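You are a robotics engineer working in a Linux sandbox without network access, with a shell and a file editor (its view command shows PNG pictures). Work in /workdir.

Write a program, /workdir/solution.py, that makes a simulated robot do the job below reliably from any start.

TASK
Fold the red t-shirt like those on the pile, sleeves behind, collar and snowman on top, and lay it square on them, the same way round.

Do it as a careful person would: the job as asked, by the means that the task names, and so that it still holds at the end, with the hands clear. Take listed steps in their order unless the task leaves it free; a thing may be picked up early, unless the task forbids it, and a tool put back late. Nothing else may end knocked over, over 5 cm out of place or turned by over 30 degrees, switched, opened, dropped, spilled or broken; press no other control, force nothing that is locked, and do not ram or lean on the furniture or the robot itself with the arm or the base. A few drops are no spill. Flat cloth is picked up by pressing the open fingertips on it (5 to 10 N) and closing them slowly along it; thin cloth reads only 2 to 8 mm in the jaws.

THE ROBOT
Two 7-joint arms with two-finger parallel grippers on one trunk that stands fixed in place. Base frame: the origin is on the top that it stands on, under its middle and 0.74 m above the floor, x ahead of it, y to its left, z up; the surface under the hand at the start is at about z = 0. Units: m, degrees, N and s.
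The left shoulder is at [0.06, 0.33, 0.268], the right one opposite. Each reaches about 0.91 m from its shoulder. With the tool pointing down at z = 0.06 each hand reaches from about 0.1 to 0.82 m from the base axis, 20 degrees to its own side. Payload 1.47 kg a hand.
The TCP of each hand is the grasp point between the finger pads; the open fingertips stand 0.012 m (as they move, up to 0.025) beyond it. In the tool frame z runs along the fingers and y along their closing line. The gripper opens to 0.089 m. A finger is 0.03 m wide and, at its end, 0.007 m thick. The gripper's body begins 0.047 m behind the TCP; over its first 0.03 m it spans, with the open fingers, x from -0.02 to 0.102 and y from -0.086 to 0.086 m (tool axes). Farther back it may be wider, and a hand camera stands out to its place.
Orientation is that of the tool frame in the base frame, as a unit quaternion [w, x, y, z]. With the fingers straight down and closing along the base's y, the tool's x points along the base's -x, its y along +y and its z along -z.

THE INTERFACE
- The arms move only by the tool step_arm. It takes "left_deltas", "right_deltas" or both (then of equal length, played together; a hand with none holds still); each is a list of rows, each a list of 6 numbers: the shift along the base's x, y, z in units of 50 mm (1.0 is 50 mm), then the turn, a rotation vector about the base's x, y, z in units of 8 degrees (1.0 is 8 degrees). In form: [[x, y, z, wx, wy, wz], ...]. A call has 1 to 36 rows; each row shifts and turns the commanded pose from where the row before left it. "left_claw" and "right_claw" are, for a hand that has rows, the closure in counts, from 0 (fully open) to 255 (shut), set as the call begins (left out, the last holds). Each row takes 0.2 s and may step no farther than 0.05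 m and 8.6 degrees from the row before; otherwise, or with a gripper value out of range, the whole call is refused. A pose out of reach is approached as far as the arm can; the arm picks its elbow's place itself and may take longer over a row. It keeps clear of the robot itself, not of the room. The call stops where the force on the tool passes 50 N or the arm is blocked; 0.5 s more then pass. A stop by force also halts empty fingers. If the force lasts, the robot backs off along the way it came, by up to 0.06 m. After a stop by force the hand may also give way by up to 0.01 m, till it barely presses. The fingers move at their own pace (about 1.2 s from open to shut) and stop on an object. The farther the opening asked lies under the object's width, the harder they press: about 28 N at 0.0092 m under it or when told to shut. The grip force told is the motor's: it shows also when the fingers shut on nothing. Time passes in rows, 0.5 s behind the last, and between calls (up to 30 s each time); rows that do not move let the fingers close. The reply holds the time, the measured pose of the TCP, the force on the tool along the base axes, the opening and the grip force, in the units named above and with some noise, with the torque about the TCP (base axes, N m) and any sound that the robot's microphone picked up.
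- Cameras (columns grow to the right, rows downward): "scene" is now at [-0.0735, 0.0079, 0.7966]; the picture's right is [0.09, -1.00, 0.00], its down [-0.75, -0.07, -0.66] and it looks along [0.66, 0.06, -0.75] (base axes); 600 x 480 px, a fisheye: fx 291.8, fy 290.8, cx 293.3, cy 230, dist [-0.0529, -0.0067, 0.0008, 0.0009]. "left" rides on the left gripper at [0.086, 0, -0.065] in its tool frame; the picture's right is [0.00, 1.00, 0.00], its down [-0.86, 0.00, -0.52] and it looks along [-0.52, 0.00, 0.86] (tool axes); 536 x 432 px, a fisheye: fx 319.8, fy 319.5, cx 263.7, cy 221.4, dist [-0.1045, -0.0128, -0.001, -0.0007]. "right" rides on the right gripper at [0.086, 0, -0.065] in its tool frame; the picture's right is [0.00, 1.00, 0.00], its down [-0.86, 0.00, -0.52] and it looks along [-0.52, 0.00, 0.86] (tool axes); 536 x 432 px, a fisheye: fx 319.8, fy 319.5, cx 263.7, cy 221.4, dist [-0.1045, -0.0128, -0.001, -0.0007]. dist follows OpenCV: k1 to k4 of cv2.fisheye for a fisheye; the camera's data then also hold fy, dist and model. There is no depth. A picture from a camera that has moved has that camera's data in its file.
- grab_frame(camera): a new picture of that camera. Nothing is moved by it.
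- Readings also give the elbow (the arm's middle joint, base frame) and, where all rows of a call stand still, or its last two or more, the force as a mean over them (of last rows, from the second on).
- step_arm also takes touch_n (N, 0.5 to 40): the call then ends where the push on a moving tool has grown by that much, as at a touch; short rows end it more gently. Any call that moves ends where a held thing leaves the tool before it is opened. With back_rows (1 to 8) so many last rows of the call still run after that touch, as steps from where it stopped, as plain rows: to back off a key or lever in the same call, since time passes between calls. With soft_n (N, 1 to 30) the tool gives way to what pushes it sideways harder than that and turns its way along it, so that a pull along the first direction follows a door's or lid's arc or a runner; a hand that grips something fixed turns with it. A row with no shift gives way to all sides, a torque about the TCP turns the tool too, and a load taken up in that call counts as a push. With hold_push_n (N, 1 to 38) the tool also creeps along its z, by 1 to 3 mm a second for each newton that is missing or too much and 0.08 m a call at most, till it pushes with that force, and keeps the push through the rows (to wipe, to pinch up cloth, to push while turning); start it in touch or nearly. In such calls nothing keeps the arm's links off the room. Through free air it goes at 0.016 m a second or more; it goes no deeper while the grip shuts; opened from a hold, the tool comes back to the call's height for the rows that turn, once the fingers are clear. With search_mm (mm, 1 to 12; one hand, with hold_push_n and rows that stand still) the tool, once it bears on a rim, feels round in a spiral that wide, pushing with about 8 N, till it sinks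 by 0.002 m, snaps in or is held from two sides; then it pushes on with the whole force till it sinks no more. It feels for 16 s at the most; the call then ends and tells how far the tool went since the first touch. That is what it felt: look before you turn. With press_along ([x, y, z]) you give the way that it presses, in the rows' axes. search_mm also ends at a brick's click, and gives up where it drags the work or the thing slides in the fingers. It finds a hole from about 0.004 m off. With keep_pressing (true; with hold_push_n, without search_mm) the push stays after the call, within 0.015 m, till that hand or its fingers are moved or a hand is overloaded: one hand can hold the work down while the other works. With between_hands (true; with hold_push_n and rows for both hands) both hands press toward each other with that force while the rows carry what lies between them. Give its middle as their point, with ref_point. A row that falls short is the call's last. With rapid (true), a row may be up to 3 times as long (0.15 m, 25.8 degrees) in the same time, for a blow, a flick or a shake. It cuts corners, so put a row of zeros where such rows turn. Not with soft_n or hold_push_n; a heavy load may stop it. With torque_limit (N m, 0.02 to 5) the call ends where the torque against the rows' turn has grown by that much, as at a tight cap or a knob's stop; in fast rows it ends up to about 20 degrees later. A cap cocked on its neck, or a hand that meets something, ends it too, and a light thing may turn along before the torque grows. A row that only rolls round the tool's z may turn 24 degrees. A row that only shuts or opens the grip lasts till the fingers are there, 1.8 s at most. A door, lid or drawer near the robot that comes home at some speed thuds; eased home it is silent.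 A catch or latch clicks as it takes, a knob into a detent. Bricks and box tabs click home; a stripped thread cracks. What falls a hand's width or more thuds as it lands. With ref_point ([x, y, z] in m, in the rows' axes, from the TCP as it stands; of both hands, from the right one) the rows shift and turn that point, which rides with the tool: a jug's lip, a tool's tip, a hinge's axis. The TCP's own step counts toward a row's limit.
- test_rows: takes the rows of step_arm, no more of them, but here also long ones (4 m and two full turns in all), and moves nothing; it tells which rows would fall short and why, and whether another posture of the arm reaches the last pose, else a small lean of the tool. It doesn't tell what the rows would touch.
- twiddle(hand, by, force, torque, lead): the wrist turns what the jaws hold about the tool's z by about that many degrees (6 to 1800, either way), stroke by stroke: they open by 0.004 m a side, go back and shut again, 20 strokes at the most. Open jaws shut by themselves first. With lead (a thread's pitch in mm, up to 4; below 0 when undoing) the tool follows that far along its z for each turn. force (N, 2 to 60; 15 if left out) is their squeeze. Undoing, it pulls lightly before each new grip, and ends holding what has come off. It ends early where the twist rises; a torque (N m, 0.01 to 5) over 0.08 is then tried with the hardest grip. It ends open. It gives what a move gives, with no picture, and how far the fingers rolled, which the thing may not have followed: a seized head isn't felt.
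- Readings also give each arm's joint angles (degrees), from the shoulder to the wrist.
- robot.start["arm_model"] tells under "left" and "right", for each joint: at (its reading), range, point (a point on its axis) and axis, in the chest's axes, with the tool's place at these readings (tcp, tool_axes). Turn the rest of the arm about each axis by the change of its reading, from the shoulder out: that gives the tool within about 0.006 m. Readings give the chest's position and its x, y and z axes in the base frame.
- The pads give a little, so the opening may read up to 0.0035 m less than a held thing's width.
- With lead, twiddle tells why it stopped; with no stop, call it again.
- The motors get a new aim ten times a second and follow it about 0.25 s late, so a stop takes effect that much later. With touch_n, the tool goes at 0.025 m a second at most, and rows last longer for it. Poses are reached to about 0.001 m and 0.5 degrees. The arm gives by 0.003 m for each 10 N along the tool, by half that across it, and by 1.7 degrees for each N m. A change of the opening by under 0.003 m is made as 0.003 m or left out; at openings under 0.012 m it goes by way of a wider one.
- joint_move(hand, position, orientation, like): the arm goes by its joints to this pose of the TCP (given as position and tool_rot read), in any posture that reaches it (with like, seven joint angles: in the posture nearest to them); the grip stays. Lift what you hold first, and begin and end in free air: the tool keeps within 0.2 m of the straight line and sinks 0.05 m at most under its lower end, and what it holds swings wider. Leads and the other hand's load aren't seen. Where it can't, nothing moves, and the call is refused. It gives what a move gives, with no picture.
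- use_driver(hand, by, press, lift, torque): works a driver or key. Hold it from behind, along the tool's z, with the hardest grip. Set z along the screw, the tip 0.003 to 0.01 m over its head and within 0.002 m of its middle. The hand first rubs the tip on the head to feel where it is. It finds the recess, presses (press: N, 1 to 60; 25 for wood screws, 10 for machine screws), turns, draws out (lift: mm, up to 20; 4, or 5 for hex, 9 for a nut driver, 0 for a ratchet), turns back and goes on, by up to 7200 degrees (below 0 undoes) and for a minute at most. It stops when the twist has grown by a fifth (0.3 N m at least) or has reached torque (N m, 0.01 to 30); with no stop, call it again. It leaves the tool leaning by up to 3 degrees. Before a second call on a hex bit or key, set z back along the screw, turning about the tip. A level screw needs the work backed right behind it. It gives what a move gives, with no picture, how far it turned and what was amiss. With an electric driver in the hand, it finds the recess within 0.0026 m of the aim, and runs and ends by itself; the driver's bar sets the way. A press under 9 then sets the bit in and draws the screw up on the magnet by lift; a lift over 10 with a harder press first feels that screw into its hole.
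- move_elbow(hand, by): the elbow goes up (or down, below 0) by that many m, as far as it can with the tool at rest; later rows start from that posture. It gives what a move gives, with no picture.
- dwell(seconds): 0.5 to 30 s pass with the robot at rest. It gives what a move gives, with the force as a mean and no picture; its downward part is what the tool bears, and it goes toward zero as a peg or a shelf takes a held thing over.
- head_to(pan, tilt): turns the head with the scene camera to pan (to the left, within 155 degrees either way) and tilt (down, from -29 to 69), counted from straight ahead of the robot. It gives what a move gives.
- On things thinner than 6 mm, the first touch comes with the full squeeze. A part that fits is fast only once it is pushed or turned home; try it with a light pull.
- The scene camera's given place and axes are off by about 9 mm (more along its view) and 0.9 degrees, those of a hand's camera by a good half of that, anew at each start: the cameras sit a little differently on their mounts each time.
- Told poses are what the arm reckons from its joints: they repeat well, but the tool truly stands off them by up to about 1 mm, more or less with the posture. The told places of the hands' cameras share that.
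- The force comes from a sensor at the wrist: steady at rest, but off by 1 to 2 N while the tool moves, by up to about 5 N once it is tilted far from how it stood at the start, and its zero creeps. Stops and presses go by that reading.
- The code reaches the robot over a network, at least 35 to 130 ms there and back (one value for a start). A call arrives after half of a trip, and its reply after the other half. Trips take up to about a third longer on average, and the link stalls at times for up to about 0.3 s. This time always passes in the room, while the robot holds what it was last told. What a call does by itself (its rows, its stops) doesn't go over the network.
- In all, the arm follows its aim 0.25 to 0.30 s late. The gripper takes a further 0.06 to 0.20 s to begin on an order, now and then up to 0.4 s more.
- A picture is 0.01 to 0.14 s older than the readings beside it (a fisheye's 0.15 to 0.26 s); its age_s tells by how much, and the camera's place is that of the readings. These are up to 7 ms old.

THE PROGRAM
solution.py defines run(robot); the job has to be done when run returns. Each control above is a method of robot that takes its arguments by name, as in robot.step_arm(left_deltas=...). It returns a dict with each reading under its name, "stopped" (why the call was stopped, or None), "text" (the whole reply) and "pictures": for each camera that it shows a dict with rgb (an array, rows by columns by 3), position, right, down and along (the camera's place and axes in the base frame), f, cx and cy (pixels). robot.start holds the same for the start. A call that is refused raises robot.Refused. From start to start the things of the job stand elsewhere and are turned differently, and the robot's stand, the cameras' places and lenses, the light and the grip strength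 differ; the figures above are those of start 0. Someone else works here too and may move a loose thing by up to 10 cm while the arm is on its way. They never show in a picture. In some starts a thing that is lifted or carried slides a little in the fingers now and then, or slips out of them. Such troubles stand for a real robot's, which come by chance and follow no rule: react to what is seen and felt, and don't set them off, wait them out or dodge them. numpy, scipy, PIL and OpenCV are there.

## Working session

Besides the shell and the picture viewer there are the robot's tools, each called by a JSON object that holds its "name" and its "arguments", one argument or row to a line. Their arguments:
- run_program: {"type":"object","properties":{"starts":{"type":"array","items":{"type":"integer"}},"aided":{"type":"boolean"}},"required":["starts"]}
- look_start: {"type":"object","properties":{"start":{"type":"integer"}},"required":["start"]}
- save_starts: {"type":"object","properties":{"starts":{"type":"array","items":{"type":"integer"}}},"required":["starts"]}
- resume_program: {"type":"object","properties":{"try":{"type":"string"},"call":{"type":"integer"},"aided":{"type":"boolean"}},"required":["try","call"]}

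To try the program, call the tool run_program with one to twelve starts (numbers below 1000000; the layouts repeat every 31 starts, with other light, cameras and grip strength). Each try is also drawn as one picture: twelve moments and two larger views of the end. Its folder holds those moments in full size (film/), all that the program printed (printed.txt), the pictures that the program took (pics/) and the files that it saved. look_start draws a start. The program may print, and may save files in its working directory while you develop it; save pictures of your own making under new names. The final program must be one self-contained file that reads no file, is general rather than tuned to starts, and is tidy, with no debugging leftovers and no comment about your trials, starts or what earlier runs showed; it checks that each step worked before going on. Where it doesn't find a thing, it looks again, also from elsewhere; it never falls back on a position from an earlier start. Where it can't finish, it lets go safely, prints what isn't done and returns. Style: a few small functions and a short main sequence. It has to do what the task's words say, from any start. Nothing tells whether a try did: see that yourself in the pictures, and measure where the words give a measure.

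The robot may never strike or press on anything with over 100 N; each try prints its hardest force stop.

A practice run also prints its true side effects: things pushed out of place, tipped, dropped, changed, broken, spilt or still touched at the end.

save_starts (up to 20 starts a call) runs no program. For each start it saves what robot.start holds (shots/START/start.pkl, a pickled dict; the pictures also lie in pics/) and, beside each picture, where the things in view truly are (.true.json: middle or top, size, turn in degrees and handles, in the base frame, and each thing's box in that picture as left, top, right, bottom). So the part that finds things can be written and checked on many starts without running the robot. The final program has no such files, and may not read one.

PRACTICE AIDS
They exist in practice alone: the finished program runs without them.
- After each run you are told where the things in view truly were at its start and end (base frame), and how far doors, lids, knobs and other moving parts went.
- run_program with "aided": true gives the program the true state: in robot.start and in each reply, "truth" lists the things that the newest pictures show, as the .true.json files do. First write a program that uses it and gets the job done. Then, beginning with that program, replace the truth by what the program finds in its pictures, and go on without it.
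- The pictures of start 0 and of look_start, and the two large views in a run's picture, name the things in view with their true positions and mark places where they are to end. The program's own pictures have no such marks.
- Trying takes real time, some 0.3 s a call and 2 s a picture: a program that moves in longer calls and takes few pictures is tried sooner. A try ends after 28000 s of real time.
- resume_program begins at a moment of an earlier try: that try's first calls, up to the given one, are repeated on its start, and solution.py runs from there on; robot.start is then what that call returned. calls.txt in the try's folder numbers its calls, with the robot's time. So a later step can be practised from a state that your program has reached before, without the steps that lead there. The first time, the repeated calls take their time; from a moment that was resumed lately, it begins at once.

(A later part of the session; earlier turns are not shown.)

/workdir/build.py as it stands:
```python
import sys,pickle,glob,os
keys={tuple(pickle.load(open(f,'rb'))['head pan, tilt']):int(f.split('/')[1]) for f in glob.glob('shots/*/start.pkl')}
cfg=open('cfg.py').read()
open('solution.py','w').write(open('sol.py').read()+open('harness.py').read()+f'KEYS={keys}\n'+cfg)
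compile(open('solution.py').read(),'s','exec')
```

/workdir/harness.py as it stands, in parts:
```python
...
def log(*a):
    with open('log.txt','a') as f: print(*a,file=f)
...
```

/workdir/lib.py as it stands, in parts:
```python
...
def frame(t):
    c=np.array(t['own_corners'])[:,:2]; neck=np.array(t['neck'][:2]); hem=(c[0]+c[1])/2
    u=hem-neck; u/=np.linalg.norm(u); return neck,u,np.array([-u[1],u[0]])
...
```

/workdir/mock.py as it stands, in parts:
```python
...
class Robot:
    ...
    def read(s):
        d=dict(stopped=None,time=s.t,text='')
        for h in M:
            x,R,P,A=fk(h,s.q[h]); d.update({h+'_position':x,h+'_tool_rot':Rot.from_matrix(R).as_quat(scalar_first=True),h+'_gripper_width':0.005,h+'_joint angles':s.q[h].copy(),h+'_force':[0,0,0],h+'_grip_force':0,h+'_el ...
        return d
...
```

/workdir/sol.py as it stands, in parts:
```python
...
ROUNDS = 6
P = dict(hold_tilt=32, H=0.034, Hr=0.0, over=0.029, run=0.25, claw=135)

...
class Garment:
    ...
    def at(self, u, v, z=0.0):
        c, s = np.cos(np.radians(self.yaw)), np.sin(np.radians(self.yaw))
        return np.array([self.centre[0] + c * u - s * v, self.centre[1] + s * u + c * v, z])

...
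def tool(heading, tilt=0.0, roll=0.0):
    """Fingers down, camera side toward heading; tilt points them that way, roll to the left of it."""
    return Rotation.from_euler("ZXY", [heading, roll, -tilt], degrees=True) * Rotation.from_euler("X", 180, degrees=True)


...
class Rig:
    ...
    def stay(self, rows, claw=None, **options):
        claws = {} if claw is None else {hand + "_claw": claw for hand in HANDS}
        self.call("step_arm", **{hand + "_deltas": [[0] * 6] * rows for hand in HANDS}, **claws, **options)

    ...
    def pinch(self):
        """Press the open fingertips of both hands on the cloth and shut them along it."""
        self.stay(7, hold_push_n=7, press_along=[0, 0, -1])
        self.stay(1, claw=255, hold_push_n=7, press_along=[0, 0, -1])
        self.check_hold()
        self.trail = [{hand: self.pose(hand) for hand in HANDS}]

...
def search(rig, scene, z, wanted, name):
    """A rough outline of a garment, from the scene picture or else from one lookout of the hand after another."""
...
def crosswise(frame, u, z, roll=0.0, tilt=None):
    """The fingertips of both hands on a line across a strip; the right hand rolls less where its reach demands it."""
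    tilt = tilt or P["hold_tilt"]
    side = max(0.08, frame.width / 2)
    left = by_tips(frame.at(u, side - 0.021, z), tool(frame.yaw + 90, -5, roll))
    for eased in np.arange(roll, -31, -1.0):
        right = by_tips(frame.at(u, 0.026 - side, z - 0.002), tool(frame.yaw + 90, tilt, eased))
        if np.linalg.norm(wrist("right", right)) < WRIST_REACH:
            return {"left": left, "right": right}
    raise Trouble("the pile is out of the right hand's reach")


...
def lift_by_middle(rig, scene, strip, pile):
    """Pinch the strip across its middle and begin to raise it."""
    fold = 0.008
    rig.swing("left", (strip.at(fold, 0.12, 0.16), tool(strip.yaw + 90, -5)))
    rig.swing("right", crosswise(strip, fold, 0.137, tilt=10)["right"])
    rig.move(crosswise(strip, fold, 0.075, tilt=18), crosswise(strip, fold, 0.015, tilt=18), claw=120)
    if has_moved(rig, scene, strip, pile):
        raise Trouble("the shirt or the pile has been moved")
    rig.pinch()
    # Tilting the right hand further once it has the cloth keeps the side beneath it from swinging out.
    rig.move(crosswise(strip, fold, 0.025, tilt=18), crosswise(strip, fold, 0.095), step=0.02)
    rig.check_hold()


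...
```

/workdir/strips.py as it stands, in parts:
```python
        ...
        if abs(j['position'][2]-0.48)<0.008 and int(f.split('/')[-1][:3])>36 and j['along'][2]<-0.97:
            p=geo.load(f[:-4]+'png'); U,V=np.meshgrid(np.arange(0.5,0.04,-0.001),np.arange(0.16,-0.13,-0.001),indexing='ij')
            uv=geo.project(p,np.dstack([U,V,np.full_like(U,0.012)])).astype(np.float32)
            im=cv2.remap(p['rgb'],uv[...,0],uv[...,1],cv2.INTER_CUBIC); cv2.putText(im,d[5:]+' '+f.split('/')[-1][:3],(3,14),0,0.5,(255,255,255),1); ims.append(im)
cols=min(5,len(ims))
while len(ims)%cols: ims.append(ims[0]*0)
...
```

```bash
cd /workdir && cat exp.py; cat xs.py | head -40; python3 - <<'E'
import cv2,numpy as np,glob
ims=[]
for s in (35,37,32,7,43,12):
    f=sorted(glob.glob(f'runs/037_start{s}/pics/*_scene.png'))[-2]
    im=cv2.imread(f)[40:300,20:320]; im=cv2.resize(im,None,fx=1.5,fy=1.5,interpolation=cv2.INTER_CUBIC); cv2.putText(im,str(s),(5,20),0,.7,(255,255,255),2); ims.append(im)
cv2.imwrite('tmp/a.png',np.vstack([np.hstack(ims[:3]),np.hstack(ims[3:])]))
E
```

```text
def _frames(rig):
    r,l=rig.pose('right')[0],rig.pose('left')[0]
    yaw=np.degrees(np.arctan2(l[1]-r[1],l[0]-r[0])); L=np.linalg.norm((l-r)[:2])+0.07
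    g=Garment(np.zeros(2),yaw,L,0.3,0.472)
    g.centre=r[:2]-g.at(0.045-L/2,-0.082)[:2]
    return g,replace(g,centre=BED.copy(),yaw=0.0)
def run(robot):
    spy=_Spy(robot); rig=Rig(spy); rig.now=robot.start
    shirt,bed=_frames(rig); rig.hanging=0.236+0.082
    rig.call('dwell',seconds=0.5)
    experiment(rig,spy,shirt,bed)
def finish(rig,spy):
    rig.swing("right", (np.array([0.36, -0.3, 0.27]), tool(0)))
    p=look_down(rig,BED,0.48); spy.truth(spy.grab_frame(camera='right')); s=nearest(p,0.012,BED); print(_fmt(s)); log('   nearest',_fmt(s))
"""strips and traces of resumed tries: python3 xs.py 024 025 ..."""
import sys,glob,json,numpy as np,cv2,geo
ims=[]
for pat in sys.argv[1:]:
  for d in sorted(glob.glob(f'runs/{pat}_start*')):
    L=open(d+'/log.txt').read().split('\n'); T=[{k:json.loads(v) for k,v in (w.split('=') for w in l.split()[1:])} for l in L if l.startswith('   T ')]
    y=lambda k:' '.join('%d'%round(t['own_corners'][k][1]*1000) for t in T)
    print(d[5:],open(d+'/solution.py').read().strip().split('\n')[-1][6:150]); print('   slvL',y(2),'| hemL',y(1),'| slvR',y(3),'| hemR',y(0),'| top',T[-1]['top_z'])
    p=geo.load(sorted(glob.glob(d+'/pics/*left.png'))[-1]); U,V=np.meshgrid(np.arange(0.49,0.05,-0.001),np.arange(0.125,-0.085,-0.001),indexing='ij')
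    uv=geo.project(p,np.dstack([U,V,np.full_like(U,0.012)])).astype(np.float32)
    im=cv2.remap(p['rgb'],uv[...,0],uv[...,1],cv2.INTER_CUBIC); cv2.putText(im,d[5:],(3,14),0,0.5,(255,255,255),1); ims.append(im)
cols=min(6,len(ims))
while len(ims)%cols: ims.append(ims[0]*0)
geo.save('tmp/s.png',np.vstack([np.hstack(ims[i:i+cols]) for i in range(0,len(ims),cols)]))
```

View /workdir/tmp/a.png

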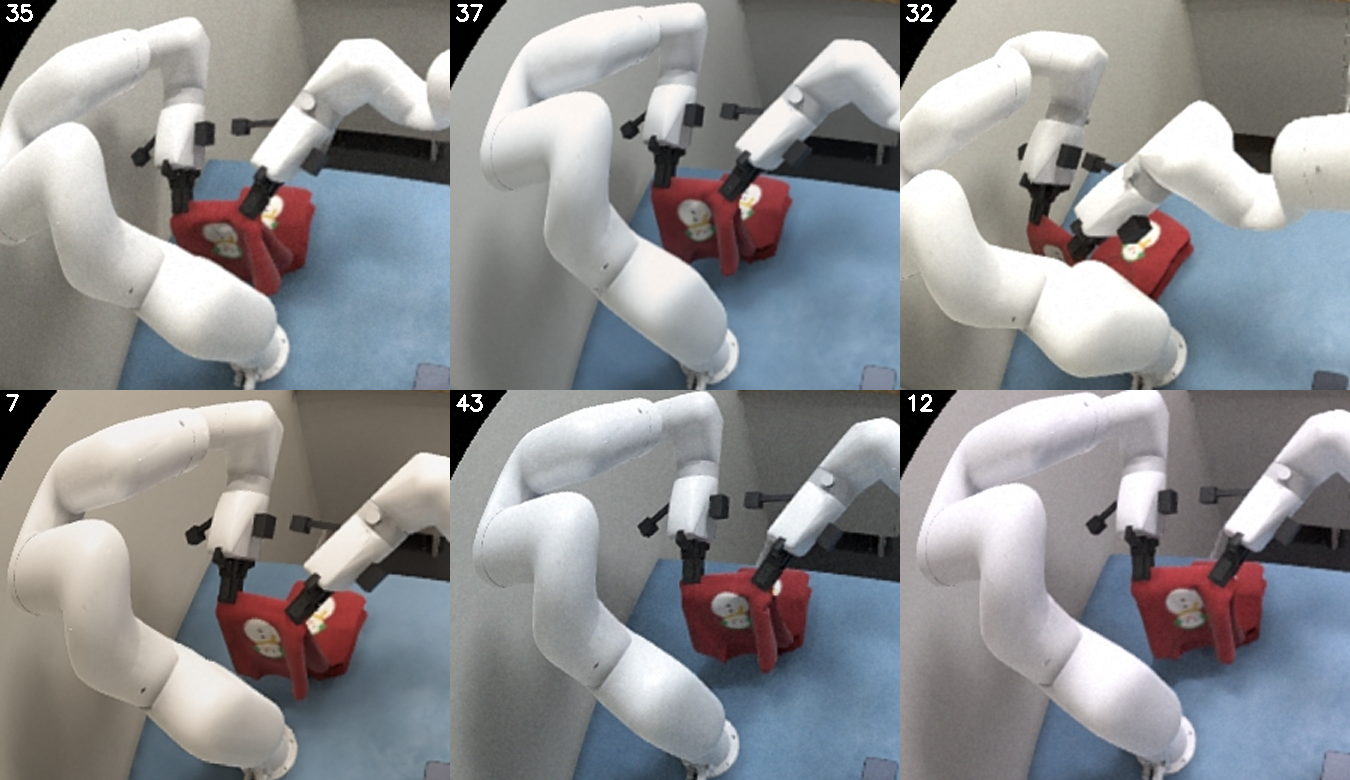

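View /workdir/runs/037_start35/film/09_113s.png

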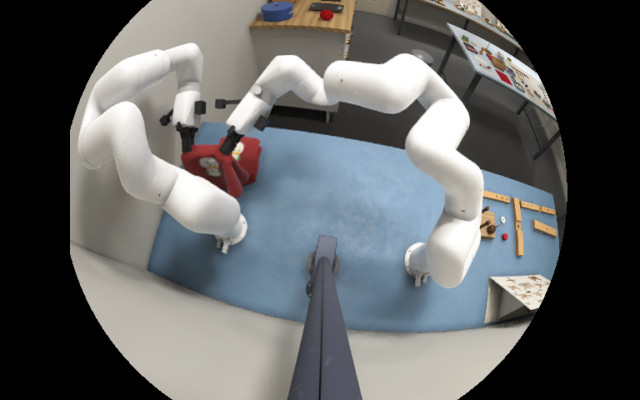

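```bash
cd /workdir && cat > gw.py <<'E'
import sys,glob,re
for pat in sys.argv[1:]:
  for d in sorted(glob.glob(f'runs/{pat}_start*'),key=lambda d:int(d.split('start')[1])):
    try: L=open(d+'/log.txt').read().split('\n')
    except: continue
    seqs=[];cur=[]
    for l in L:
        m=re.findall(r' w([\d.]+) g([\d.]+)',l)
        if len(m)==2:
            w=[float(x[0]) for x in m]
            if max(w)<0.012: cur.append((w,float(re.search(r't=([\d.]+)',l).group(1))))
            elif cur: seqs.append(cur);cur=[]
    mp=[l for l in L if 'measure_pile' in l]
    st=[l for l in L if 'top=0.012' in l]
    if not seqs: continue
    s=seqs[-1]
    g=lambda l,k:re.search(k+r'=([-\d.]+)',l).group(1)
    print(d[5:].ljust(12),'L',*['%.1f'%(1000*w[0]) for w,t in s],'| R',*['%.1f'%(1000*w[1]) for w,t in s],'|',*( [g(st[-1],'W')] if st else []),'->',*([g(mp[-1],k) for k in('L','W','span')] if mp else []))
E
python3 gw.py 037 022
```

```text
037_start1   L 7.2 6.8 6.5 6.5 5.3 5.3 5.3 | R 7.6 7.6 7.2 6.8 6.8 6.8 6.8 | 0.167 -> 0.201 0.172 0.194
037_start7   L 6.9 6.9 6.9 6.9 6.9 | R 6.9 6.9 6.3 6.3 6.3 | 0.162 -> 0.204 0.163 0.182
037_start9   L 7.2 7.2 6.7 6.7 6.7 | R 7.2 6.7 6.0 6.0 6.0 | 0.166 -> 0.203 0.167 0.196
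037_start12  L 7.6 7.6 6.9 6.9 6.9 | R 6.9 6.9 6.9 6.9 6.9 | 0.170 -> 0.196 0.173 0.192
037_start16  L 7.1 7.1 6.9 6.4 | R 7.1 7.1 6.9 6.0 | 0.167 -> 0.189 0.166 0.173
037_start24  L 4.8 4.3 4.3 | R 4.1 4.1 4.1 | -> 0.187 0.164 0.172
037_start32  L 7.2 7.2 6.7 6.7 6.7 | R 6.5 6.5 6.0 6.0 5.3 | 0.163 -> 0.211 0.172 0.202
037_start33  L 7.3 6.5 6.0 6.0 6.0 | R 7.3 7.3 6.5 6.5 6.5 | 0.155 -> 0.204 0.159 0.188
037_start35  L 7.5 7.5 7.3 7.3 7.3 | R 6.5 6.5 5.2 5.2 5.2 | 0.167 -> 0.204 0.172 0.207
037_start37  L 7.2 7.2 6.7 6.7 6.7 | R 7.2 7.2 6.7 6.7 6.7 | 0.168 -> 0.195 0.167 0.184
037_start39  L 6.3 6.1 5.7 5.7 5.7 | R 6.7 6.7 6.1 6.1 6.1 | 0.153 -> 0.201 0.156 0.187
037_start43  L 6.4 6.0 4.8 4.8 4.8 | R 6.8 6.8 6.0 6.0 6.0 | 0.158 -> 0.201 0.162 0.193
022_start32  L 6.0 6.0 5.5 5.5 | R 7.2 6.7 6.5 6.5 | 0.155 -> 0.318 0.170 0.179
022_start33  L 6.7 6.5 6.0 6.0 6.0 | R 7.3 7.3 6.7 6.7 6.7 | 0.156 -> 0.207 0.162 0.190
022_start34  L 7.3 7.3 6.7 6.7 6.7 | R 6.7 6.7 6.5 6.5 6.5 | 0.161 -> 0.197 0.161 0.178
022_start35  L 6.8 6.0 4.7 4.7 4.7 | R 7.3 6.8 6.0 6.0 6.0 | 0.166 -> 0.203 0.180 0.208
022_start36  L 6.7 6.7 6.5 6.5 6.5 | R 7.6 7.6 7.2 7.2 7.2 | 0.157 -> 0.199 0.162 0.178
022_start37  L 6.5 6.5 6.0 6.0 6.0 | R 7.2 6.7 6.7 6.7 6.7 | 0.157 -> 0.196 0.159 0.191
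022_start38  L 7.7 7.7 7.0 7.0 7.0 | R 6.4 6.1 5.8 5.8 5.8 | 0.165 -> 0.201 0.161 0.170
022_start39  L 6.1 6.1 5.7 5.7 5.7 | R 6.3 6.3 4.8 4.8 4.8 | 0.165 -> 0.209 0.174 0.200
022_start40  L 7.5 7.5 7.2 7.2 7.2 | R 6.8 6.8 6.4 6.4 6.4 | 0.163 -> 0.199 0.159 0.169
022_start41  L 6.7 6.7 6.5 6.5 6.5 | R 6.5 6.5 6.0 6.0 6.0 | 0.164 -> 0.204 0.165 0.178
022_start42  L 6.5 6.5 6.0 6.0 6.0 | R 6.5 6.5 6.5 6.5 6.0 | 0.160 -> 0.200 0.165 0.184
022_start43  L 7.2 7.2 6.4 6.4 6.4 | R 6.4 6.4 6.0 6.0 5.2 | 0.159 -> 0.193 0.155 0.189
```

```bash
cd /workdir && cp sol.py sol_v4.py && python3 - <<'E'
s=open('sol.py').read()
s=s.replace("run=0.25, claw=135)","run=0.25, claw=135, claw2=120, z2=0.015, press=7, lt0=-5, lt1=-5, inl=0.021, inr=0.026)")
s=s.replace("""self.stay(7, hold_push_n=7, press_along=[0, 0, -1])
        self.stay(1, claw=255, hold_push_n=7,""","""self.stay(7, hold_push_n=P["press"], press_along=[0, 0, -1])
        self.stay(1, claw=255, hold_push_n=P["press"],""")
s=s.replace("crosswise(strip, fold, 0.015, tilt=18), claw=120)","crosswise(strip, fold, P['z2'], tilt=18), claw=P['claw2'])")
s=s.replace("""    tilt = tilt or P["hold_tilt"]
""","""    lt = P["lt0"] if tilt else P["lt1"]
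    tilt = tilt or P["hold_tilt"]
""")
s=s.replace("frame.at(u, side - 0.021, z), tool(frame.yaw + 90, -5, roll))","frame.at(u, side - P['inl'], z), tool(frame.yaw + 90, lt, roll))")
s=s.replace("frame.at(u, 0.026 - side, z - 0.002)","frame.at(u, P['inr'] - side, z - 0.002)")
open('sol.py','w').write(s)
E
cat > cfg.py <<'E'
COMMON=dict(claw2=50,z2=0.011)
VARIANTS={k:dict(claw2=0,z2=0.007) for k in (7,37,12,9,16,24)}
TRACE=['nearest','measure_pile']
E
python3 build.py && python3 dry.py 33 | tail -1
```

```text
33 [0.281, 0.327] -11.0 t=101 {'arms': (0.011, 51)}
```

{"name": "run_program", "arguments": {
  "starts": [33,35,39,37,43,32,7,12,1,16,24,9]
}}

```text
start 33: the program ran to its end; ended at 126 s after 73 calls; force stops 0; side effects: none; picture: runs/038_start33/film.png
truly, at the start (base frame, m): red t-shirt middle [0.255, -0.03, 0.002], its own corners (two of the hem, then the upper outer ends) [[0.473, -0.163, 0.002], [0.446, 0.137, 0.003], [0.134, 0.19, 0.003], [0.174, -0.269, 0.003]], the middle of its top edge [0.076, -0.046, 0.002], 100% lying open; folded red t-shirt middle [0.281, 0.327, 0.051], turned 79.0 degrees; folded red t-shirt middle [0.284, 0.334, 0.03], turned 80.0 degrees; yarn peg middle [0.253, -0.52, 0.065], turned 90.0 degrees; folded red t-shirt middle [0.278, 0.329, 0.01], turned 78.0 degrees; yarn peg middle [0.253, -0.575, 0.065], turned 90.0 degrees; yarn peg middle [0.197, -0.52, 0.065], turned 90.0 degrees; swift arm middle [0.37, -0.63, 0.008], turned 90.0 degrees; yarn peg middle [0.197, -0.575, 0.065], turned 90.0 degrees
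truly, at the end (base frame, m): red t-shirt middle [0.304, 0.324, 0.075], its own corners (two of the hem, then the upper outer ends) [[0.207, 0.298, 0.068], [0.23, 0.373, 0.073], [0.263, 0.304, 0.071], [0.26, 0.355, 0.079]], the middle of its top edge [0.21, 0.337, 0.065], 28% lying open; folded red t-shirt middle [0.281, 0.327, 0.051], turned 79.0 degrees; yarn peg middle [0.253, -0.52, 0.065], turned 90.0 degrees; folded red t-shirt middle [0.284, 0.334, 0.03], turned 80.0 degrees; yarn peg middle [0.197, -0.52, 0.065], turned 90.0 degrees; folded red t-shirt middle [0.278, 0.329, 0.01], turned 78.0 degrees; yarn peg middle [0.253, -0.575, 0.065], turned 90.0 degrees; yarn peg middle [0.197, -0.575, 0.065], turned 90.0 degrees; peg block middle [0.225, -0.59, 0.015], turned 90.0 degrees; swift arm middle [0.37, -0.63, 0.008], turned 90.0 degrees
Done: the shirt lies folded on the pile.

start 35: the program ran to its end; ended at 136 s after 73 calls; force stops 0; side effects: none; picture: runs/038_start35/film.png
truly, at the start (base frame, m): red t-shirt middle [0.255, -0.03, 0.002], its own corners (two of the hem, then the upper outer ends) [[0.473, -0.163, 0.002], [0.446, 0.137, 0.003], [0.134, 0.19, 0.003], [0.174, -0.269, 0.003]], the middle of its top edge [0.076, -0.046, 0.002], 100% lying open; folded red t-shirt middle [0.309, 0.38, 0.051], turned 96.0 degrees; folded red t-shirt middle [0.309, 0.384, 0.03], turned 97.0 degrees; folded red t-shirt middle [0.304, 0.377, 0.01], turned 94.0 degrees; yarn peg middle [0.253, -0.52, 0.065], turned 90.0 degrees
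truly, at the end (base frame, m): red t-shirt middle [0.326, 0.382, 0.075], its own corners (two of the hem, then the upper outer ends) [[0.24, 0.322, 0.07], [0.225, 0.449, 0.07], [0.31, 0.347, 0.068], [0.284, 0.392, 0.069]], the middle of its top edge [0.232, 0.365, 0.066], 29% lying open; folded red t-shirt middle [0.309, 0.38, 0.051], turned 96.0 degrees; yarn peg middle [0.253, -0.52, 0.065], turned 90.0 degrees; folded red t-shirt middle [0.309, 0.384, 0.03], turned 97.0 degrees; yarn peg middle [0.197, -0.52, 0.065], turned 90.0 degrees; folded red t-shirt middle [0.304, 0.377, 0.01], turned 94.0 degrees; yarn peg middle [0.253, -0.575, 0.065], turned 90.0 degrees; yarn peg middle [0.197, -0.575, 0.065], turned 90.0 degrees; peg block middle [0.225, -0.59, 0.015], turned 90.0 degrees; swift arm middle [0.37, -0.63, 0.008], turned 90.0 degrees
Done: the shirt lies folded on the pile.

start 39: the program ran to its end; ended at 130 s after 73 calls; force stops 0; side effects: none; picture: runs/038_start39/film.png
truly, at the start (base frame, m): red t-shirt middle [0.255, -0.03, 0.002], its own corners (two of the hem, then the upper outer ends) [[0.473, -0.163, 0.002], [0.446, 0.137, 0.003], [0.134, 0.19, 0.003], [0.174, -0.269, 0.003]], the middle of its top edge [0.076, -0.046, 0.002], 100% lying open; folded red t-shirt middle [0.293, 0.384, 0.051], turned 88.0 degrees; folded red t-shirt middle [0.293, 0.391, 0.03], turned 89.0 degrees; folded red t-shirt middle [0.288, 0.385, 0.01], turned 87.0 degrees; yarn peg middle [0.253, -0.52, 0.065], turned 90.0 degrees; yarn peg middle [0.197, -0.52, 0.065], turned 90.0 degrees
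truly, at the end (base frame, m): red t-shirt middle [0.315, 0.385, 0.074], its own corners (two of the hem, then the upper outer ends) [[0.22, 0.35, 0.068], [0.221, 0.428, 0.071], [0.288, 0.363, 0.066], [0.263, 0.415, 0.07]], the middle of its top edge [0.215, 0.386, 0.071], 27% lying open; folded red t-shirt middle [0.293, 0.384, 0.051], turned 88.0 degrees; yarn peg middle [0.253, -0.52, 0.065], turned 90.0 degrees; folded red t-shirt middle [0.293, 0.391, 0.03], turned 89.0 degrees; yarn peg middle [0.197, -0.52, 0.065], turned 90.0 degrees; folded red t-shirt middle [0.288, 0.385, 0.01], turned 87.0 degrees; yarn peg middle [0.253, -0.575, 0.065], turned 90.0 degrees; yarn peg middle [0.197, -0.575, 0.065], turned 90.0 degrees; peg block middle [0.225, -0.59, 0.015], turned 90.0 degrees; swift arm middle [0.37, -0.63, 0.008], turned 90.0 degrees
Done: the shirt lies folded on the pile.

start 37: the program ran to its end; ended at 128 s after 73 calls; force stops 0; side effects: none; picture: runs/038_start37/film.png
truly, at the start (base frame, m): red t-shirt middle [0.255, -0.03, 0.002], its own corners (two of the hem, then the upper outer ends) [[0.473, -0.163, 0.002], [0.446, 0.137, 0.003], [0.134, 0.19, 0.003], [0.174, -0.269, 0.003]], the middle of its top edge [0.076, -0.046, 0.002], 100% lying open; folded red t-shirt middle [0.364, 0.334, 0.051], turned 88.0 degrees; folded red t-shirt middle [0.365, 0.341, 0.03], turned 89.0 degrees; folded red t-shirt middle [0.36, 0.335, 0.01], turned 86.0 degrees; yarn peg middle [0.253, -0.52, 0.065], turned 90.0 degrees
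truly, at the end (base frame, m): red t-shirt middle [0.397, 0.339, 0.076], its own corners (two of the hem, then the upper outer ends) [[0.309, 0.288, 0.067], [0.328, 0.376, 0.07], [0.358, 0.31, 0.071], [0.355, 0.374, 0.081]], the middle of its top edge [0.299, 0.347, 0.063], 28% lying open; folded red t-shirt middle [0.364, 0.334, 0.051], turned 88.0 degrees; yarn peg middle [0.253, -0.52, 0.065], turned 90.0 degrees; folded red t-shirt middle [0.365, 0.341, 0.03], turned 89.0 degrees; yarn peg middle [0.197, -0.52, 0.065], turned 90.0 degrees; folded red t-shirt middle [0.36, 0.335, 0.01], turned 86.0 degrees; yarn peg middle [0.253, -0.575, 0.065], turned 90.0 degrees; yarn peg middle [0.197, -0.575, 0.065], turned 90.0 degrees; peg block middle [0.225, -0.59, 0.015], turned 90.0 degrees; swift arm middle [0.37, -0.63, 0.008], turned 90.0 degrees
Done: the shirt lies folded on the pile.

start 43: the program ran to its end; ended at 132 s after 73 calls; force stops 0; side effects: none; picture: runs/038_start43/film.png
truly, at the start (base frame, m): red t-shirt middle [0.255, -0.03, 0.002], its own corners (two of the hem, then the upper outer ends) [[0.473, -0.163, 0.002], [0.446, 0.137, 0.003], [0.134, 0.19, 0.003], [0.174, -0.269, 0.003]], the middle of its top edge [0.076, -0.046, 0.002], 100% lying open; folded red t-shirt middle [0.369, 0.286, 0.051], turned 94.0 degrees; folded red t-shirt middle [0.369, 0.289, 0.03], turned 95.0 degrees; folded red t-shirt middle [0.364, 0.285, 0.01], turned 93.0 degrees; yarn peg middle [0.253, -0.52, 0.065], turned 90.0 degrees; yarn peg middle [0.197, -0.52, 0.065], turned 90.0 degrees; yarn peg middle [0.253, -0.575, 0.065], turned 90.0 degrees
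truly, at the end (base frame, m): red t-shirt middle [0.385, 0.289, 0.074], its own corners (two of the hem, then the upper outer ends) [[0.302, 0.199, 0.067], [0.303, 0.318, 0.075], [0.352, 0.268, 0.066], [0.334, 0.298, 0.075]], the middle of its top edge [0.285, 0.286, 0.063], 30% lying open; folded red t-shirt middle [0.369, 0.286, 0.051], turned 94.0 degrees; yarn peg middle [0.253, -0.52, 0.065], turned 90.0 degrees; folded red t-shirt middle [0.369, 0.289, 0.03], turned 95.0 degrees; yarn peg middle [0.197, -0.52, 0.065], turned 90.0 degrees; folded red t-shirt middle [0.364, 0.285, 0.01], turned 93.0 degrees; yarn peg middle [0.253, -0.575, 0.065], turned 90.0 degrees; yarn peg middle [0.197, -0.575, 0.065], turned 90.0 degrees; peg block middle [0.225, -0.59, 0.015], turned 90.0 degrees; swift arm middle [0.37, -0.63, 0.008], turned 90.0 degrees
Done: the shirt lies folded on the pile.

start 32: the program ran to its end; ended at 129 s after 73 calls; force stops 0; side effects: none; picture: runs/038_start32/film.png
truly, at the start (base frame, m): red t-shirt middle [0.255, 0.02, 0.002], its own corners (two of the hem, then the upper outer ends) [[0.473, -0.113, 0.002], [0.446, 0.187, 0.003], [0.134, 0.24, 0.003], [0.174, -0.219, 0.003]], the middle of its top edge [0.076, 0.004, 0.002], 100% lying open; folded red t-shirt middle [0.25, 0.424, 0.051], turned 70.0 degrees; folded red t-shirt middle [0.256, 0.431, 0.03], turned 71.0 degrees; folded red t-shirt middle [0.25, 0.427, 0.01], turned 68.0 degrees; yarn peg middle [0.253, -0.47, 0.065], turned 90.0 degrees; yarn peg middle [0.197, -0.47, 0.065], turned 90.0 degrees
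truly, at the end (base frame, m): red t-shirt middle [0.27, 0.421, 0.074], its own corners (two of the hem, then the upper outer ends) [[0.168, 0.413, 0.065], [0.201, 0.495, 0.07], [0.229, 0.408, 0.067], [0.235, 0.468, 0.079]], the middle of its top edge [0.178, 0.462, 0.066], 29% lying open; yarn peg middle [0.253, -0.47, 0.065], turned 90.0 degrees; folded red t-shirt middle [0.25, 0.424, 0.051], turned 70.0 degrees; yarn peg middle [0.197, -0.47, 0.065], turned 90.0 degrees; yarn peg middle [0.253, -0.525, 0.065], turned 90.0 degrees; folded red t-shirt middle [0.256, 0.431, 0.03], turned 71.0 degrees; yarn peg middle [0.197, -0.525, 0.065], turned 90.0 degrees; folded red t-shirt middle [0.25, 0.427, 0.01], turned 68.0 degrees; peg block middle [0.225, -0.54, 0.015], turned 90.0 degrees; swift arm middle [0.37, -0.58, 0.008], turned 90.0 degrees
Done: the shirt lies folded on the pile.

start 7: the program ran to its end; ended at 136 s after 73 calls; force stops 0; side effects: none; picture: runs/038_start7/film.png
truly, at the start (base frame, m): red t-shirt middle [0.255, -0.03, 0.002], its own corners (two of the hem, then the upper outer ends) [[0.473, -0.163, 0.002], [0.446, 0.137, 0.003], [0.134, 0.19, 0.003], [0.174, -0.269, 0.003]], the middle of its top edge [0.076, -0.046, 0.002], 100% lying open; folded red t-shirt middle [0.322, 0.289, 0.051], turned 83.0 degrees; folded red t-shirt middle [0.325, 0.296, 0.03], turned 84.0 degrees; folded red t-shirt middle [0.319, 0.29, 0.01], turned 81.0 degrees; yarn peg middle [0.253, -0.52, 0.065], turned 90.0 degrees; yarn peg middle [0.197, -0.52, 0.065], turned 90.0 degrees
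truly, at the end (base frame, m): red t-shirt middle [0.353, 0.29, 0.076], its own corners (two of the hem, then the upper outer ends) [[0.254, 0.244, 0.068], [0.289, 0.312, 0.067], [0.306, 0.273, 0.068], [0.326, 0.322, 0.087]], the middle of its top edge [0.257, 0.3, 0.063], 28% lying open; folded red t-shirt middle [0.322, 0.289, 0.051], turned 83.0 degrees; yarn peg middle [0.253, -0.52, 0.065], turned 90.0 degrees; folded red t-shirt middle [0.325, 0.296, 0.03], turned 84.0 degrees; yarn peg middle [0.197, -0.52, 0.065], turned 90.0 degrees; folded red t-shirt middle [0.319, 0.29, 0.01], turned 81.0 degrees; yarn peg middle [0.253, -0.575, 0.065], turned 90.0 degrees; yarn peg middle [0.197, -0.575, 0.065], turned 90.0 degrees; peg block middle [0.225, -0.59, 0.015], turned 90.0 degrees; swift arm middle [0.37, -0.63, 0.008], turned 90.0 degrees
Done: the shirt lies folded on the pile.

start 12: the program ran to its end; ended at 133 s after 73 calls; force stops 0; side effects: none; picture: runs/038_start12/film.png
truly, at the start (base frame, m): red t-shirt middle [0.255, -0.03, 0.002], its own corners (two of the hem, then the upper outer ends) [[0.473, -0.163, 0.002], [0.446, 0.137, 0.003], [0.134, 0.19, 0.003], [0.174, -0.269, 0.003]], the middle of its top edge [0.076, -0.046, 0.002], 100% lying open; folded red t-shirt middle [0.369, 0.286, 0.051], turned 94.0 degrees; folded red t-shirt middle [0.369, 0.289, 0.03], turned 95.0 degrees; folded red t-shirt middle [0.364, 0.285, 0.01], turned 93.0 degrees; yarn peg middle [0.253, -0.52, 0.065], turned 90.0 degrees; yarn peg middle [0.197, -0.52, 0.065], turned 90.0 degrees; yarn peg middle [0.253, -0.575, 0.065], turned 90.0 degrees
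truly, at the end (base frame, m): red t-shirt middle [0.4, 0.291, 0.077], its own corners (two of the hem, then the upper outer ends) [[0.337, 0.239, 0.076], [0.33, 0.323, 0.071], [0.37, 0.274, 0.069], [0.359, 0.306, 0.069]], the middle of its top edge [0.303, 0.28, 0.063], 29% lying open; folded red t-shirt middle [0.369, 0.286, 0.051], turned 94.0 degrees; yarn peg middle [0.253, -0.52, 0.065], turned 90.0 degrees; folded red t-shirt middle [0.369, 0.289, 0.03], turned 95.0 degrees; yarn peg middle [0.197, -0.52, 0.065], turned 90.0 degrees; folded red t-shirt middle [0.364, 0.285, 0.01], turned 93.0 degrees; yarn peg middle [0.253, -0.575, 0.065], turned 90.0 degrees; yarn peg middle [0.197, -0.575, 0.065], turned 90.0 degrees; peg block middle [0.225, -0.59, 0.015], turned 90.0 degrees; swift arm middle [0.37, -0.63, 0.008], turned 90.0 degrees
Done: the shirt lies folded on the pile.

start 1: the program ran to its end; ended at 131 s after 73 calls; force stops 0; side effects: none; picture: runs/038_start1/film.png
truly, at the start (base frame, m): red t-shirt middle [0.255, 0.02, 0.002], its own corners (two of the hem, then the upper outer ends) [[0.473, -0.113, 0.002], [0.446, 0.187, 0.003], [0.134, 0.24, 0.003], [0.174, -0.219, 0.003]], the middle of its top edge [0.076, 0.004, 0.002], 100% lying open; folded red t-shirt middle [0.25, 0.424, 0.051], turned 70.0 degrees; folded red t-shirt middle [0.256, 0.431, 0.03], turned 71.0 degrees; folded red t-shirt middle [0.25, 0.427, 0.01], turned 68.0 degrees
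truly, at the end (base frame, m): red t-shirt middle [0.268, 0.42, 0.073], its own corners (two of the hem, then the upper outer ends) [[0.173, 0.425, 0.068], [0.193, 0.466, 0.071], [0.223, 0.429, 0.066], [0.242, 0.468, 0.075]], the middle of its top edge [0.175, 0.457, 0.066], 28% lying open; yarn peg middle [0.253, -0.47, 0.065], turned 90.0 degrees; folded red t-shirt middle [0.25, 0.424, 0.051], turned 70.0 degrees; yarn peg middle [0.197, -0.47, 0.065], turned 90.0 degrees; yarn peg middle [0.253, -0.525, 0.065], turned 90.0 degrees; folded red t-shirt middle [0.256, 0.431, 0.03], turned 71.0 degrees; yarn peg middle [0.197, -0.525, 0.065], turned 90.0 degrees; folded red t-shirt middle [0.25, 0.427, 0.01], turned 68.0 degrees; peg block middle [0.225, -0.54, 0.015], turned 90.0 degrees; swift arm middle [0.37, -0.58, 0.008], turned 90.0 degrees
Done: the shirt lies folded on the pile.

start 16: the program ran to its end; ended at 129 s after 73 calls; force stops 0; side effects: none; picture: runs/038_start16/film.png
truly, at the start (base frame, m): red t-shirt middle [0.255, -0.03, 0.002], its own corners (two of the hem, then the upper outer ends) [[0.473, -0.163, 0.002], [0.446, 0.137, 0.003], [0.134, 0.19, 0.003], [0.174, -0.269, 0.003]], the middle of its top edge [0.076, -0.046, 0.002], 100% lying open; folded red t-shirt middle [0.276, 0.336, 0.051], turned 121.0 degrees; folded red t-shirt middle [0.275, 0.346, 0.03], turned 122.0 degrees; folded red t-shirt middle [0.274, 0.337, 0.01], turned 120.0 degrees; yarn peg middle [0.253, -0.52, 0.065], turned 90.0 degrees; yarn peg middle [0.197, -0.52, 0.065], turned 90.0 degrees; yarn peg middle [0.253, -0.575, 0.065], turned 90.0 degrees
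truly, at the end (base frame, m): red t-shirt middle [0.306, 0.356, 0.074], its own corners (two of the hem, then the upper outer ends) [[0.264, 0.269, 0.065], [0.231, 0.351, 0.072], [0.288, 0.33, 0.066], [0.25, 0.354, 0.075]], the middle of its top edge [0.222, 0.301, 0.063], 29% lying open; folded red t-shirt middle [0.276, 0.336, 0.051], turned 121.0 degrees; yarn peg middle [0.253, -0.52, 0.065], turned 90.0 degrees; folded red t-shirt middle [0.275, 0.346, 0.03], turned 122.0 degrees; yarn peg middle [0.197, -0.52, 0.065], turned 90.0 degrees; folded red t-shirt middle [0.274, 0.337, 0.01], turned 120.0 degrees; yarn peg middle [0.253, -0.575, 0.065], turned 90.0 degrees; yarn peg middle [0.197, -0.575, 0.065], turned 90.0 degrees; peg block middle [0.225, -0.59, 0.015], turned 90.0 degrees; swift arm middle [0.37, -0.63, 0.008], turned 90.0 degrees
Done: the shirt lies folded on the pile.

start 24: the program ran to its end; ended at 130 s after 73 calls; force stops 0; side effects: none; picture: runs/038_start24/film.png
truly, at the start (base frame, m): red t-shirt middle [0.255, -0.03, 0.002], its own corners (two of the hem, then the upper outer ends) [[0.473, -0.163, 0.002], [0.446, 0.137, 0.003], [0.134, 0.19, 0.003], [0.174, -0.269, 0.003]], the middle of its top edge [0.076, -0.046, 0.002], 100% lying open; folded red t-shirt middle [0.272, 0.386, 0.051], turned 115.0 degrees; folded red t-shirt middle [0.272, 0.392, 0.03], turned 116.0 degrees; folded red t-shirt middle [0.269, 0.383, 0.01], turned 114.0 degrees; yarn peg middle [0.253, -0.52, 0.065], turned 90.0 degrees; yarn peg middle [0.197, -0.52, 0.065], turned 90.0 degrees; yarn peg middle [0.253, -0.575, 0.065], turned 90.0 degrees; yarn peg middle [0.197, -0.575, 0.065], turned 90.0 degrees
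truly, at the end (base frame, m): red t-shirt middle [0.301, 0.403, 0.077], its own corners (two of the hem, then the upper outer ends) [[0.247, 0.337, 0.063], [0.229, 0.401, 0.069], [0.284, 0.378, 0.066], [0.239, 0.424, 0.083]], the middle of its top edge [0.207, 0.358, 0.063], 28% lying open; folded red t-shirt middle [0.273, 0.386, 0.051], turned 115.0 degrees; yarn peg middle [0.253, -0.52, 0.065], turned 90.0 degrees; folded red t-shirt middle [0.272, 0.392, 0.03], turned 116.0 degrees; yarn peg middle [0.197, -0.52, 0.065], turned 90.0 degrees; folded red t-shirt middle [0.269, 0.383, 0.01], turned 114.0 degrees; yarn peg middle [0.253, -0.575, 0.065], turned 90.0 degrees; yarn peg middle [0.197, -0.575, 0.065], turned 90.0 degrees; peg block middle [0.225, -0.59, 0.015], turned 90.0 degrees; swift arm middle [0.37, -0.63, 0.008], turned 90.0 degrees
Done: the shirt lies folded on the pile.

start 9: the program ran to its end; ended at 130 s after 73 calls; force stops 0; side effects: none; picture: runs/038_start9/film.png
truly, at the start (base frame, m): red t-shirt middle [0.255, -0.03, 0.002], its own corners (two of the hem, then the upper outer ends) [[0.473, -0.163, 0.002], [0.446, 0.137, 0.003], [0.134, 0.19, 0.003], [0.174, -0.269, 0.003]], the middle of its top edge [0.076, -0.046, 0.002], 100% lying open; folded red t-shirt middle [0.318, 0.307, 0.051], turned 115.0 degrees; folded red t-shirt middle [0.317, 0.313, 0.03], turned 116.0 degrees; folded red t-shirt middle [0.314, 0.304, 0.01], turned 113.0 degrees; yarn peg middle [0.253, -0.52, 0.065], turned 90.0 degrees; yarn peg middle [0.197, -0.52, 0.065], turned 90.0 degrees
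truly, at the end (base frame, m): red t-shirt middle [0.339, 0.321, 0.073], its own corners (two of the hem, then the upper outer ends) [[0.293, 0.2, 0.072], [0.24, 0.314, 0.07], [0.335, 0.27, 0.071], [0.293, 0.355, 0.075]], the middle of its top edge [0.248, 0.283, 0.065], 29% lying open; folded red t-shirt middle [0.318, 0.307, 0.051], turned 115.0 degrees; yarn peg middle [0.253, -0.52, 0.065], turned 90.0 degrees; folded red t-shirt middle [0.317, 0.313, 0.03], turned 116.0 degrees; yarn peg middle [0.197, -0.52, 0.065], turned 90.0 degrees; folded red t-shirt middle [0.314, 0.304, 0.01], turned 113.0 degrees; yarn peg middle [0.253, -0.575, 0.065], turned 90.0 degrees; yarn peg middle [0.197, -0.575, 0.065], turned 90.0 degrees; peg block middle [0.225, -0.59, 0.015], turned 90.0 degrees; swift arm middle [0.37, -0.63, 0.008], turned 90.0 degrees
Done: the shirt lies folded on the pile.
```

```bash
cd /workdir; python3 gw.py 038; python3 uv.py 038
```

```text
038_start1   L 7.2 7.2 7.2 7.2 7.2 | R 8.4 8.4 8.0 8.0 8.0 | 0.162 -> 0.198 0.163 0.175
038_start7   L 8.3 8.3 7.9 7.9 7.9 | R 7.6 7.3 7.3 7.3 7.3 | 0.164 -> 0.201 0.162 0.184
038_start9   L 9.1 8.9 8.4 8.4 8.4 | R 7.7 7.7 7.7 7.7 7.7 | 0.167 -> 0.196 0.164 0.193
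038_start12  L 9.9 9.9 9.2 9.2 9.2 | R 9.6 9.2 8.9 8.9 8.9 | 0.168 -> 0.193 0.167 0.179
038_start16  L 11.3 11.3 10.8 10.8 10.3 | R 7.6 7.6 7.1 7.1 7.1 | 0.171 -> 0.202 0.168 0.184
038_start24  L 8.4 8.4 8.0 8.0 8.0 | R 8.8 8.8 8.4 8.4 8.0 | 0.155 -> 0.198 0.163 0.175
038_start32  L 6.7 6.7 6.7 6.7 6.7 | R 8.4 8.4 7.9 7.9 7.9 | 0.164 -> 0.200 0.170 0.188
038_start33  L 8.0 7.5 7.5 7.5 7.5 | R 8.5 8.0 7.5 7.5 7.5 | 0.159 -> 0.196 0.164 0.186
038_start35  L 8.1 8.1 7.5 7.5 7.5 | R 8.8 8.8 8.1 8.1 8.3 | 0.169 -> 0.193 0.176 0.196
038_start37  L 8.4 8.4 7.9 7.9 7.9 | R 7.7 7.7 7.2 7.2 7.2 | 0.171 -> 0.194 0.165 0.180
038_start39  L 7.6 7.6 7.6 7.6 7.6 | R 8.4 8.0 7.1 7.1 7.1 | 0.158 -> 0.195 0.164 0.188
038_start43  L 7.6 7.6 7.2 7.2 7.2 | R 7.2 7.2 6.8 6.8 6.8 | 0.165 -> 0.194 0.163 0.189
```

View /workdir/tmp/e.png

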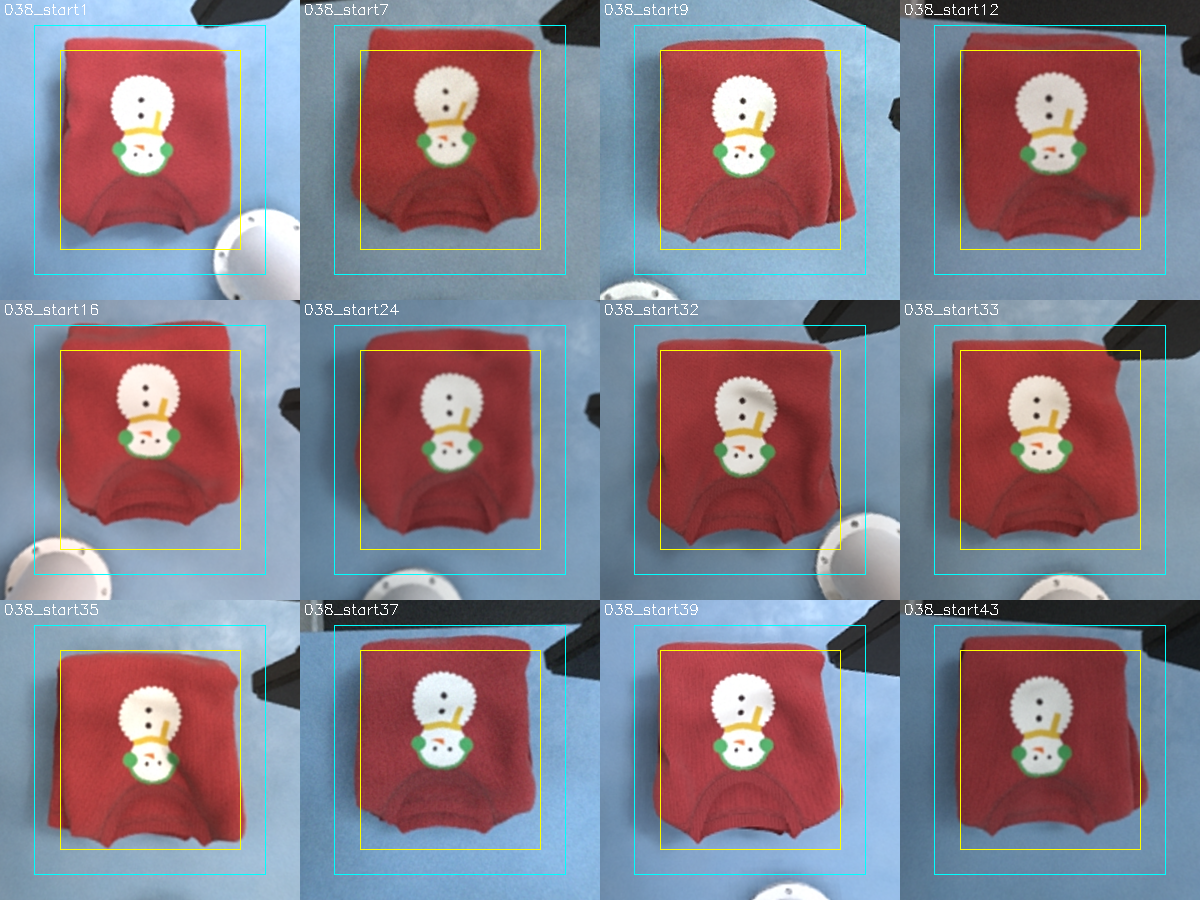

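```bash
cd /workdir && sed -i 's/    s=seqs\[-1\]/    s=seqs[-1]; print("L",*["%.1f"%(1000*w[0]) for w,t in (seqs[0][0],seqs[0][-1])],"R",*["%.1f"%(1000*w[1]) for w,t in (seqs[0][0],seqs[0][-1])],end="  ")/; s/for w,t in s\]/for w,t in (s[0],s[-1])]/g' gw.py && python3 gw.py 037 038; sed -i 's/np.arange(0.16,-0.13,-0.001)/np.arange(0.125,-0.095,-0.001)/; s/cols=min(5/cols=min(6/' strips.py; python3 strips.py 038
```

```text
L 3.4 3.4 R 4.2 4.2  037_start1   L 7.2 5.3 | R 7.6 6.8 | 0.167 -> 0.201 0.172 0.194
L 5.0 4.3 R 5.0 4.3  037_start7   L 6.9 6.9 | R 6.9 6.3 | 0.162 -> 0.204 0.163 0.182
L 4.1 4.1 R 3.6 3.6  037_start9   L 7.2 6.7 | R 7.2 6.0 | 0.166 -> 0.203 0.167 0.196
L 3.6 3.6 R 4.3 4.0  037_start12  L 7.6 6.9 | R 6.9 6.9 | 0.170 -> 0.196 0.173 0.192
L 4.4 4.4 R 6.0 3.9  037_start16  L 7.1 6.4 | R 7.1 6.0 | 0.167 -> 0.189 0.166 0.173
L 4.8 4.3 R 4.1 4.1  037_start24  L 4.8 4.3 | R 4.1 4.1 | -> 0.187 0.164 0.172
L 4.1 3.6 R 4.1 4.1  037_start32  L 7.2 6.7 | R 6.5 5.3 | 0.163 -> 0.211 0.172 0.202
L 4.0 3.5 R 4.0 4.0  037_start33  L 7.3 6.0 | R 7.3 6.5 | 0.155 -> 0.204 0.159 0.188
L 3.6 3.6 R 5.7 3.6  037_start35  L 7.5 7.3 | R 6.5 5.2 | 0.167 -> 0.204 0.172 0.207
L 3.6 3.6 R 4.3 4.3  037_start37  L 7.2 6.7 | R 7.2 6.7 | 0.168 -> 0.195 0.167 0.184
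L 4.8 4.4 R 4.8 4.4  037_start39  L 6.3 5.7 | R 6.7 6.1 | 0.153 -> 0.201 0.156 0.187
L 5.2 4.8 R 3.6 3.6  037_start43  L 6.4 4.8 | R 6.8 6.0 | 0.158 -> 0.201 0.162 0.193
L 4.2 3.4 R 4.2 4.2  038_start1   L 7.2 7.2 | R 8.4 8.0 | 0.162 -> 0.198 0.163 0.175
L 5.0 4.3 R 4.3 4.3  038_start7   L 8.3 7.9 | R 7.6 7.3 | 0.164 -> 0.201 0.162 0.184
L 4.1 4.1 R 3.6 3.6  038_start9   L 9.1 8.4 | R 7.7 7.7 | 0.167 -> 0.196 0.164 0.193
L 3.6 3.6 R 4.0 4.0  038_start12  L 9.9 9.2 | R 9.6 8.9 | 0.168 -> 0.193 0.167 0.179
L 3.7 3.7 R 5.5 3.7  038_start16  L 11.3 10.3 | R 7.6 7.1 | 0.171 -> 0.202 0.168 0.184
L 4.3 3.6 R 4.8 4.3  038_start24  L 8.4 8.0 | R 8.8 8.0 | 0.155 -> 0.198 0.163 0.175
L 4.1 3.6 R 3.6 3.6  038_start32  L 6.7 6.7 | R 8.4 7.9 | 0.164 -> 0.200 0.170 0.188
L 4.0 3.5 R 4.0 4.0  038_start33  L 8.0 7.5 | R 8.5 7.5 | 0.159 -> 0.196 0.164 0.186
L 3.9 3.6 R 5.2 3.6  038_start35  L 8.1 7.5 | R 8.8 8.3 | 0.169 -> 0.193 0.176 0.196
L 4.1 3.6 R 4.1 4.1  038_start37  L 8.4 7.9 | R 7.7 7.2 | 0.171 -> 0.194 0.165 0.180
L 4.0 3.6 R 3.6 3.6  038_start39  L 7.6 7.6 | R 8.4 7.1 | 0.158 -> 0.195 0.164 0.188
L 4.8 4.4 R 5.2 3.6  038_start43  L 7.6 7.2 | R 7.2 6.8 | 0.165 -> 0.194 0.163 0.189
```

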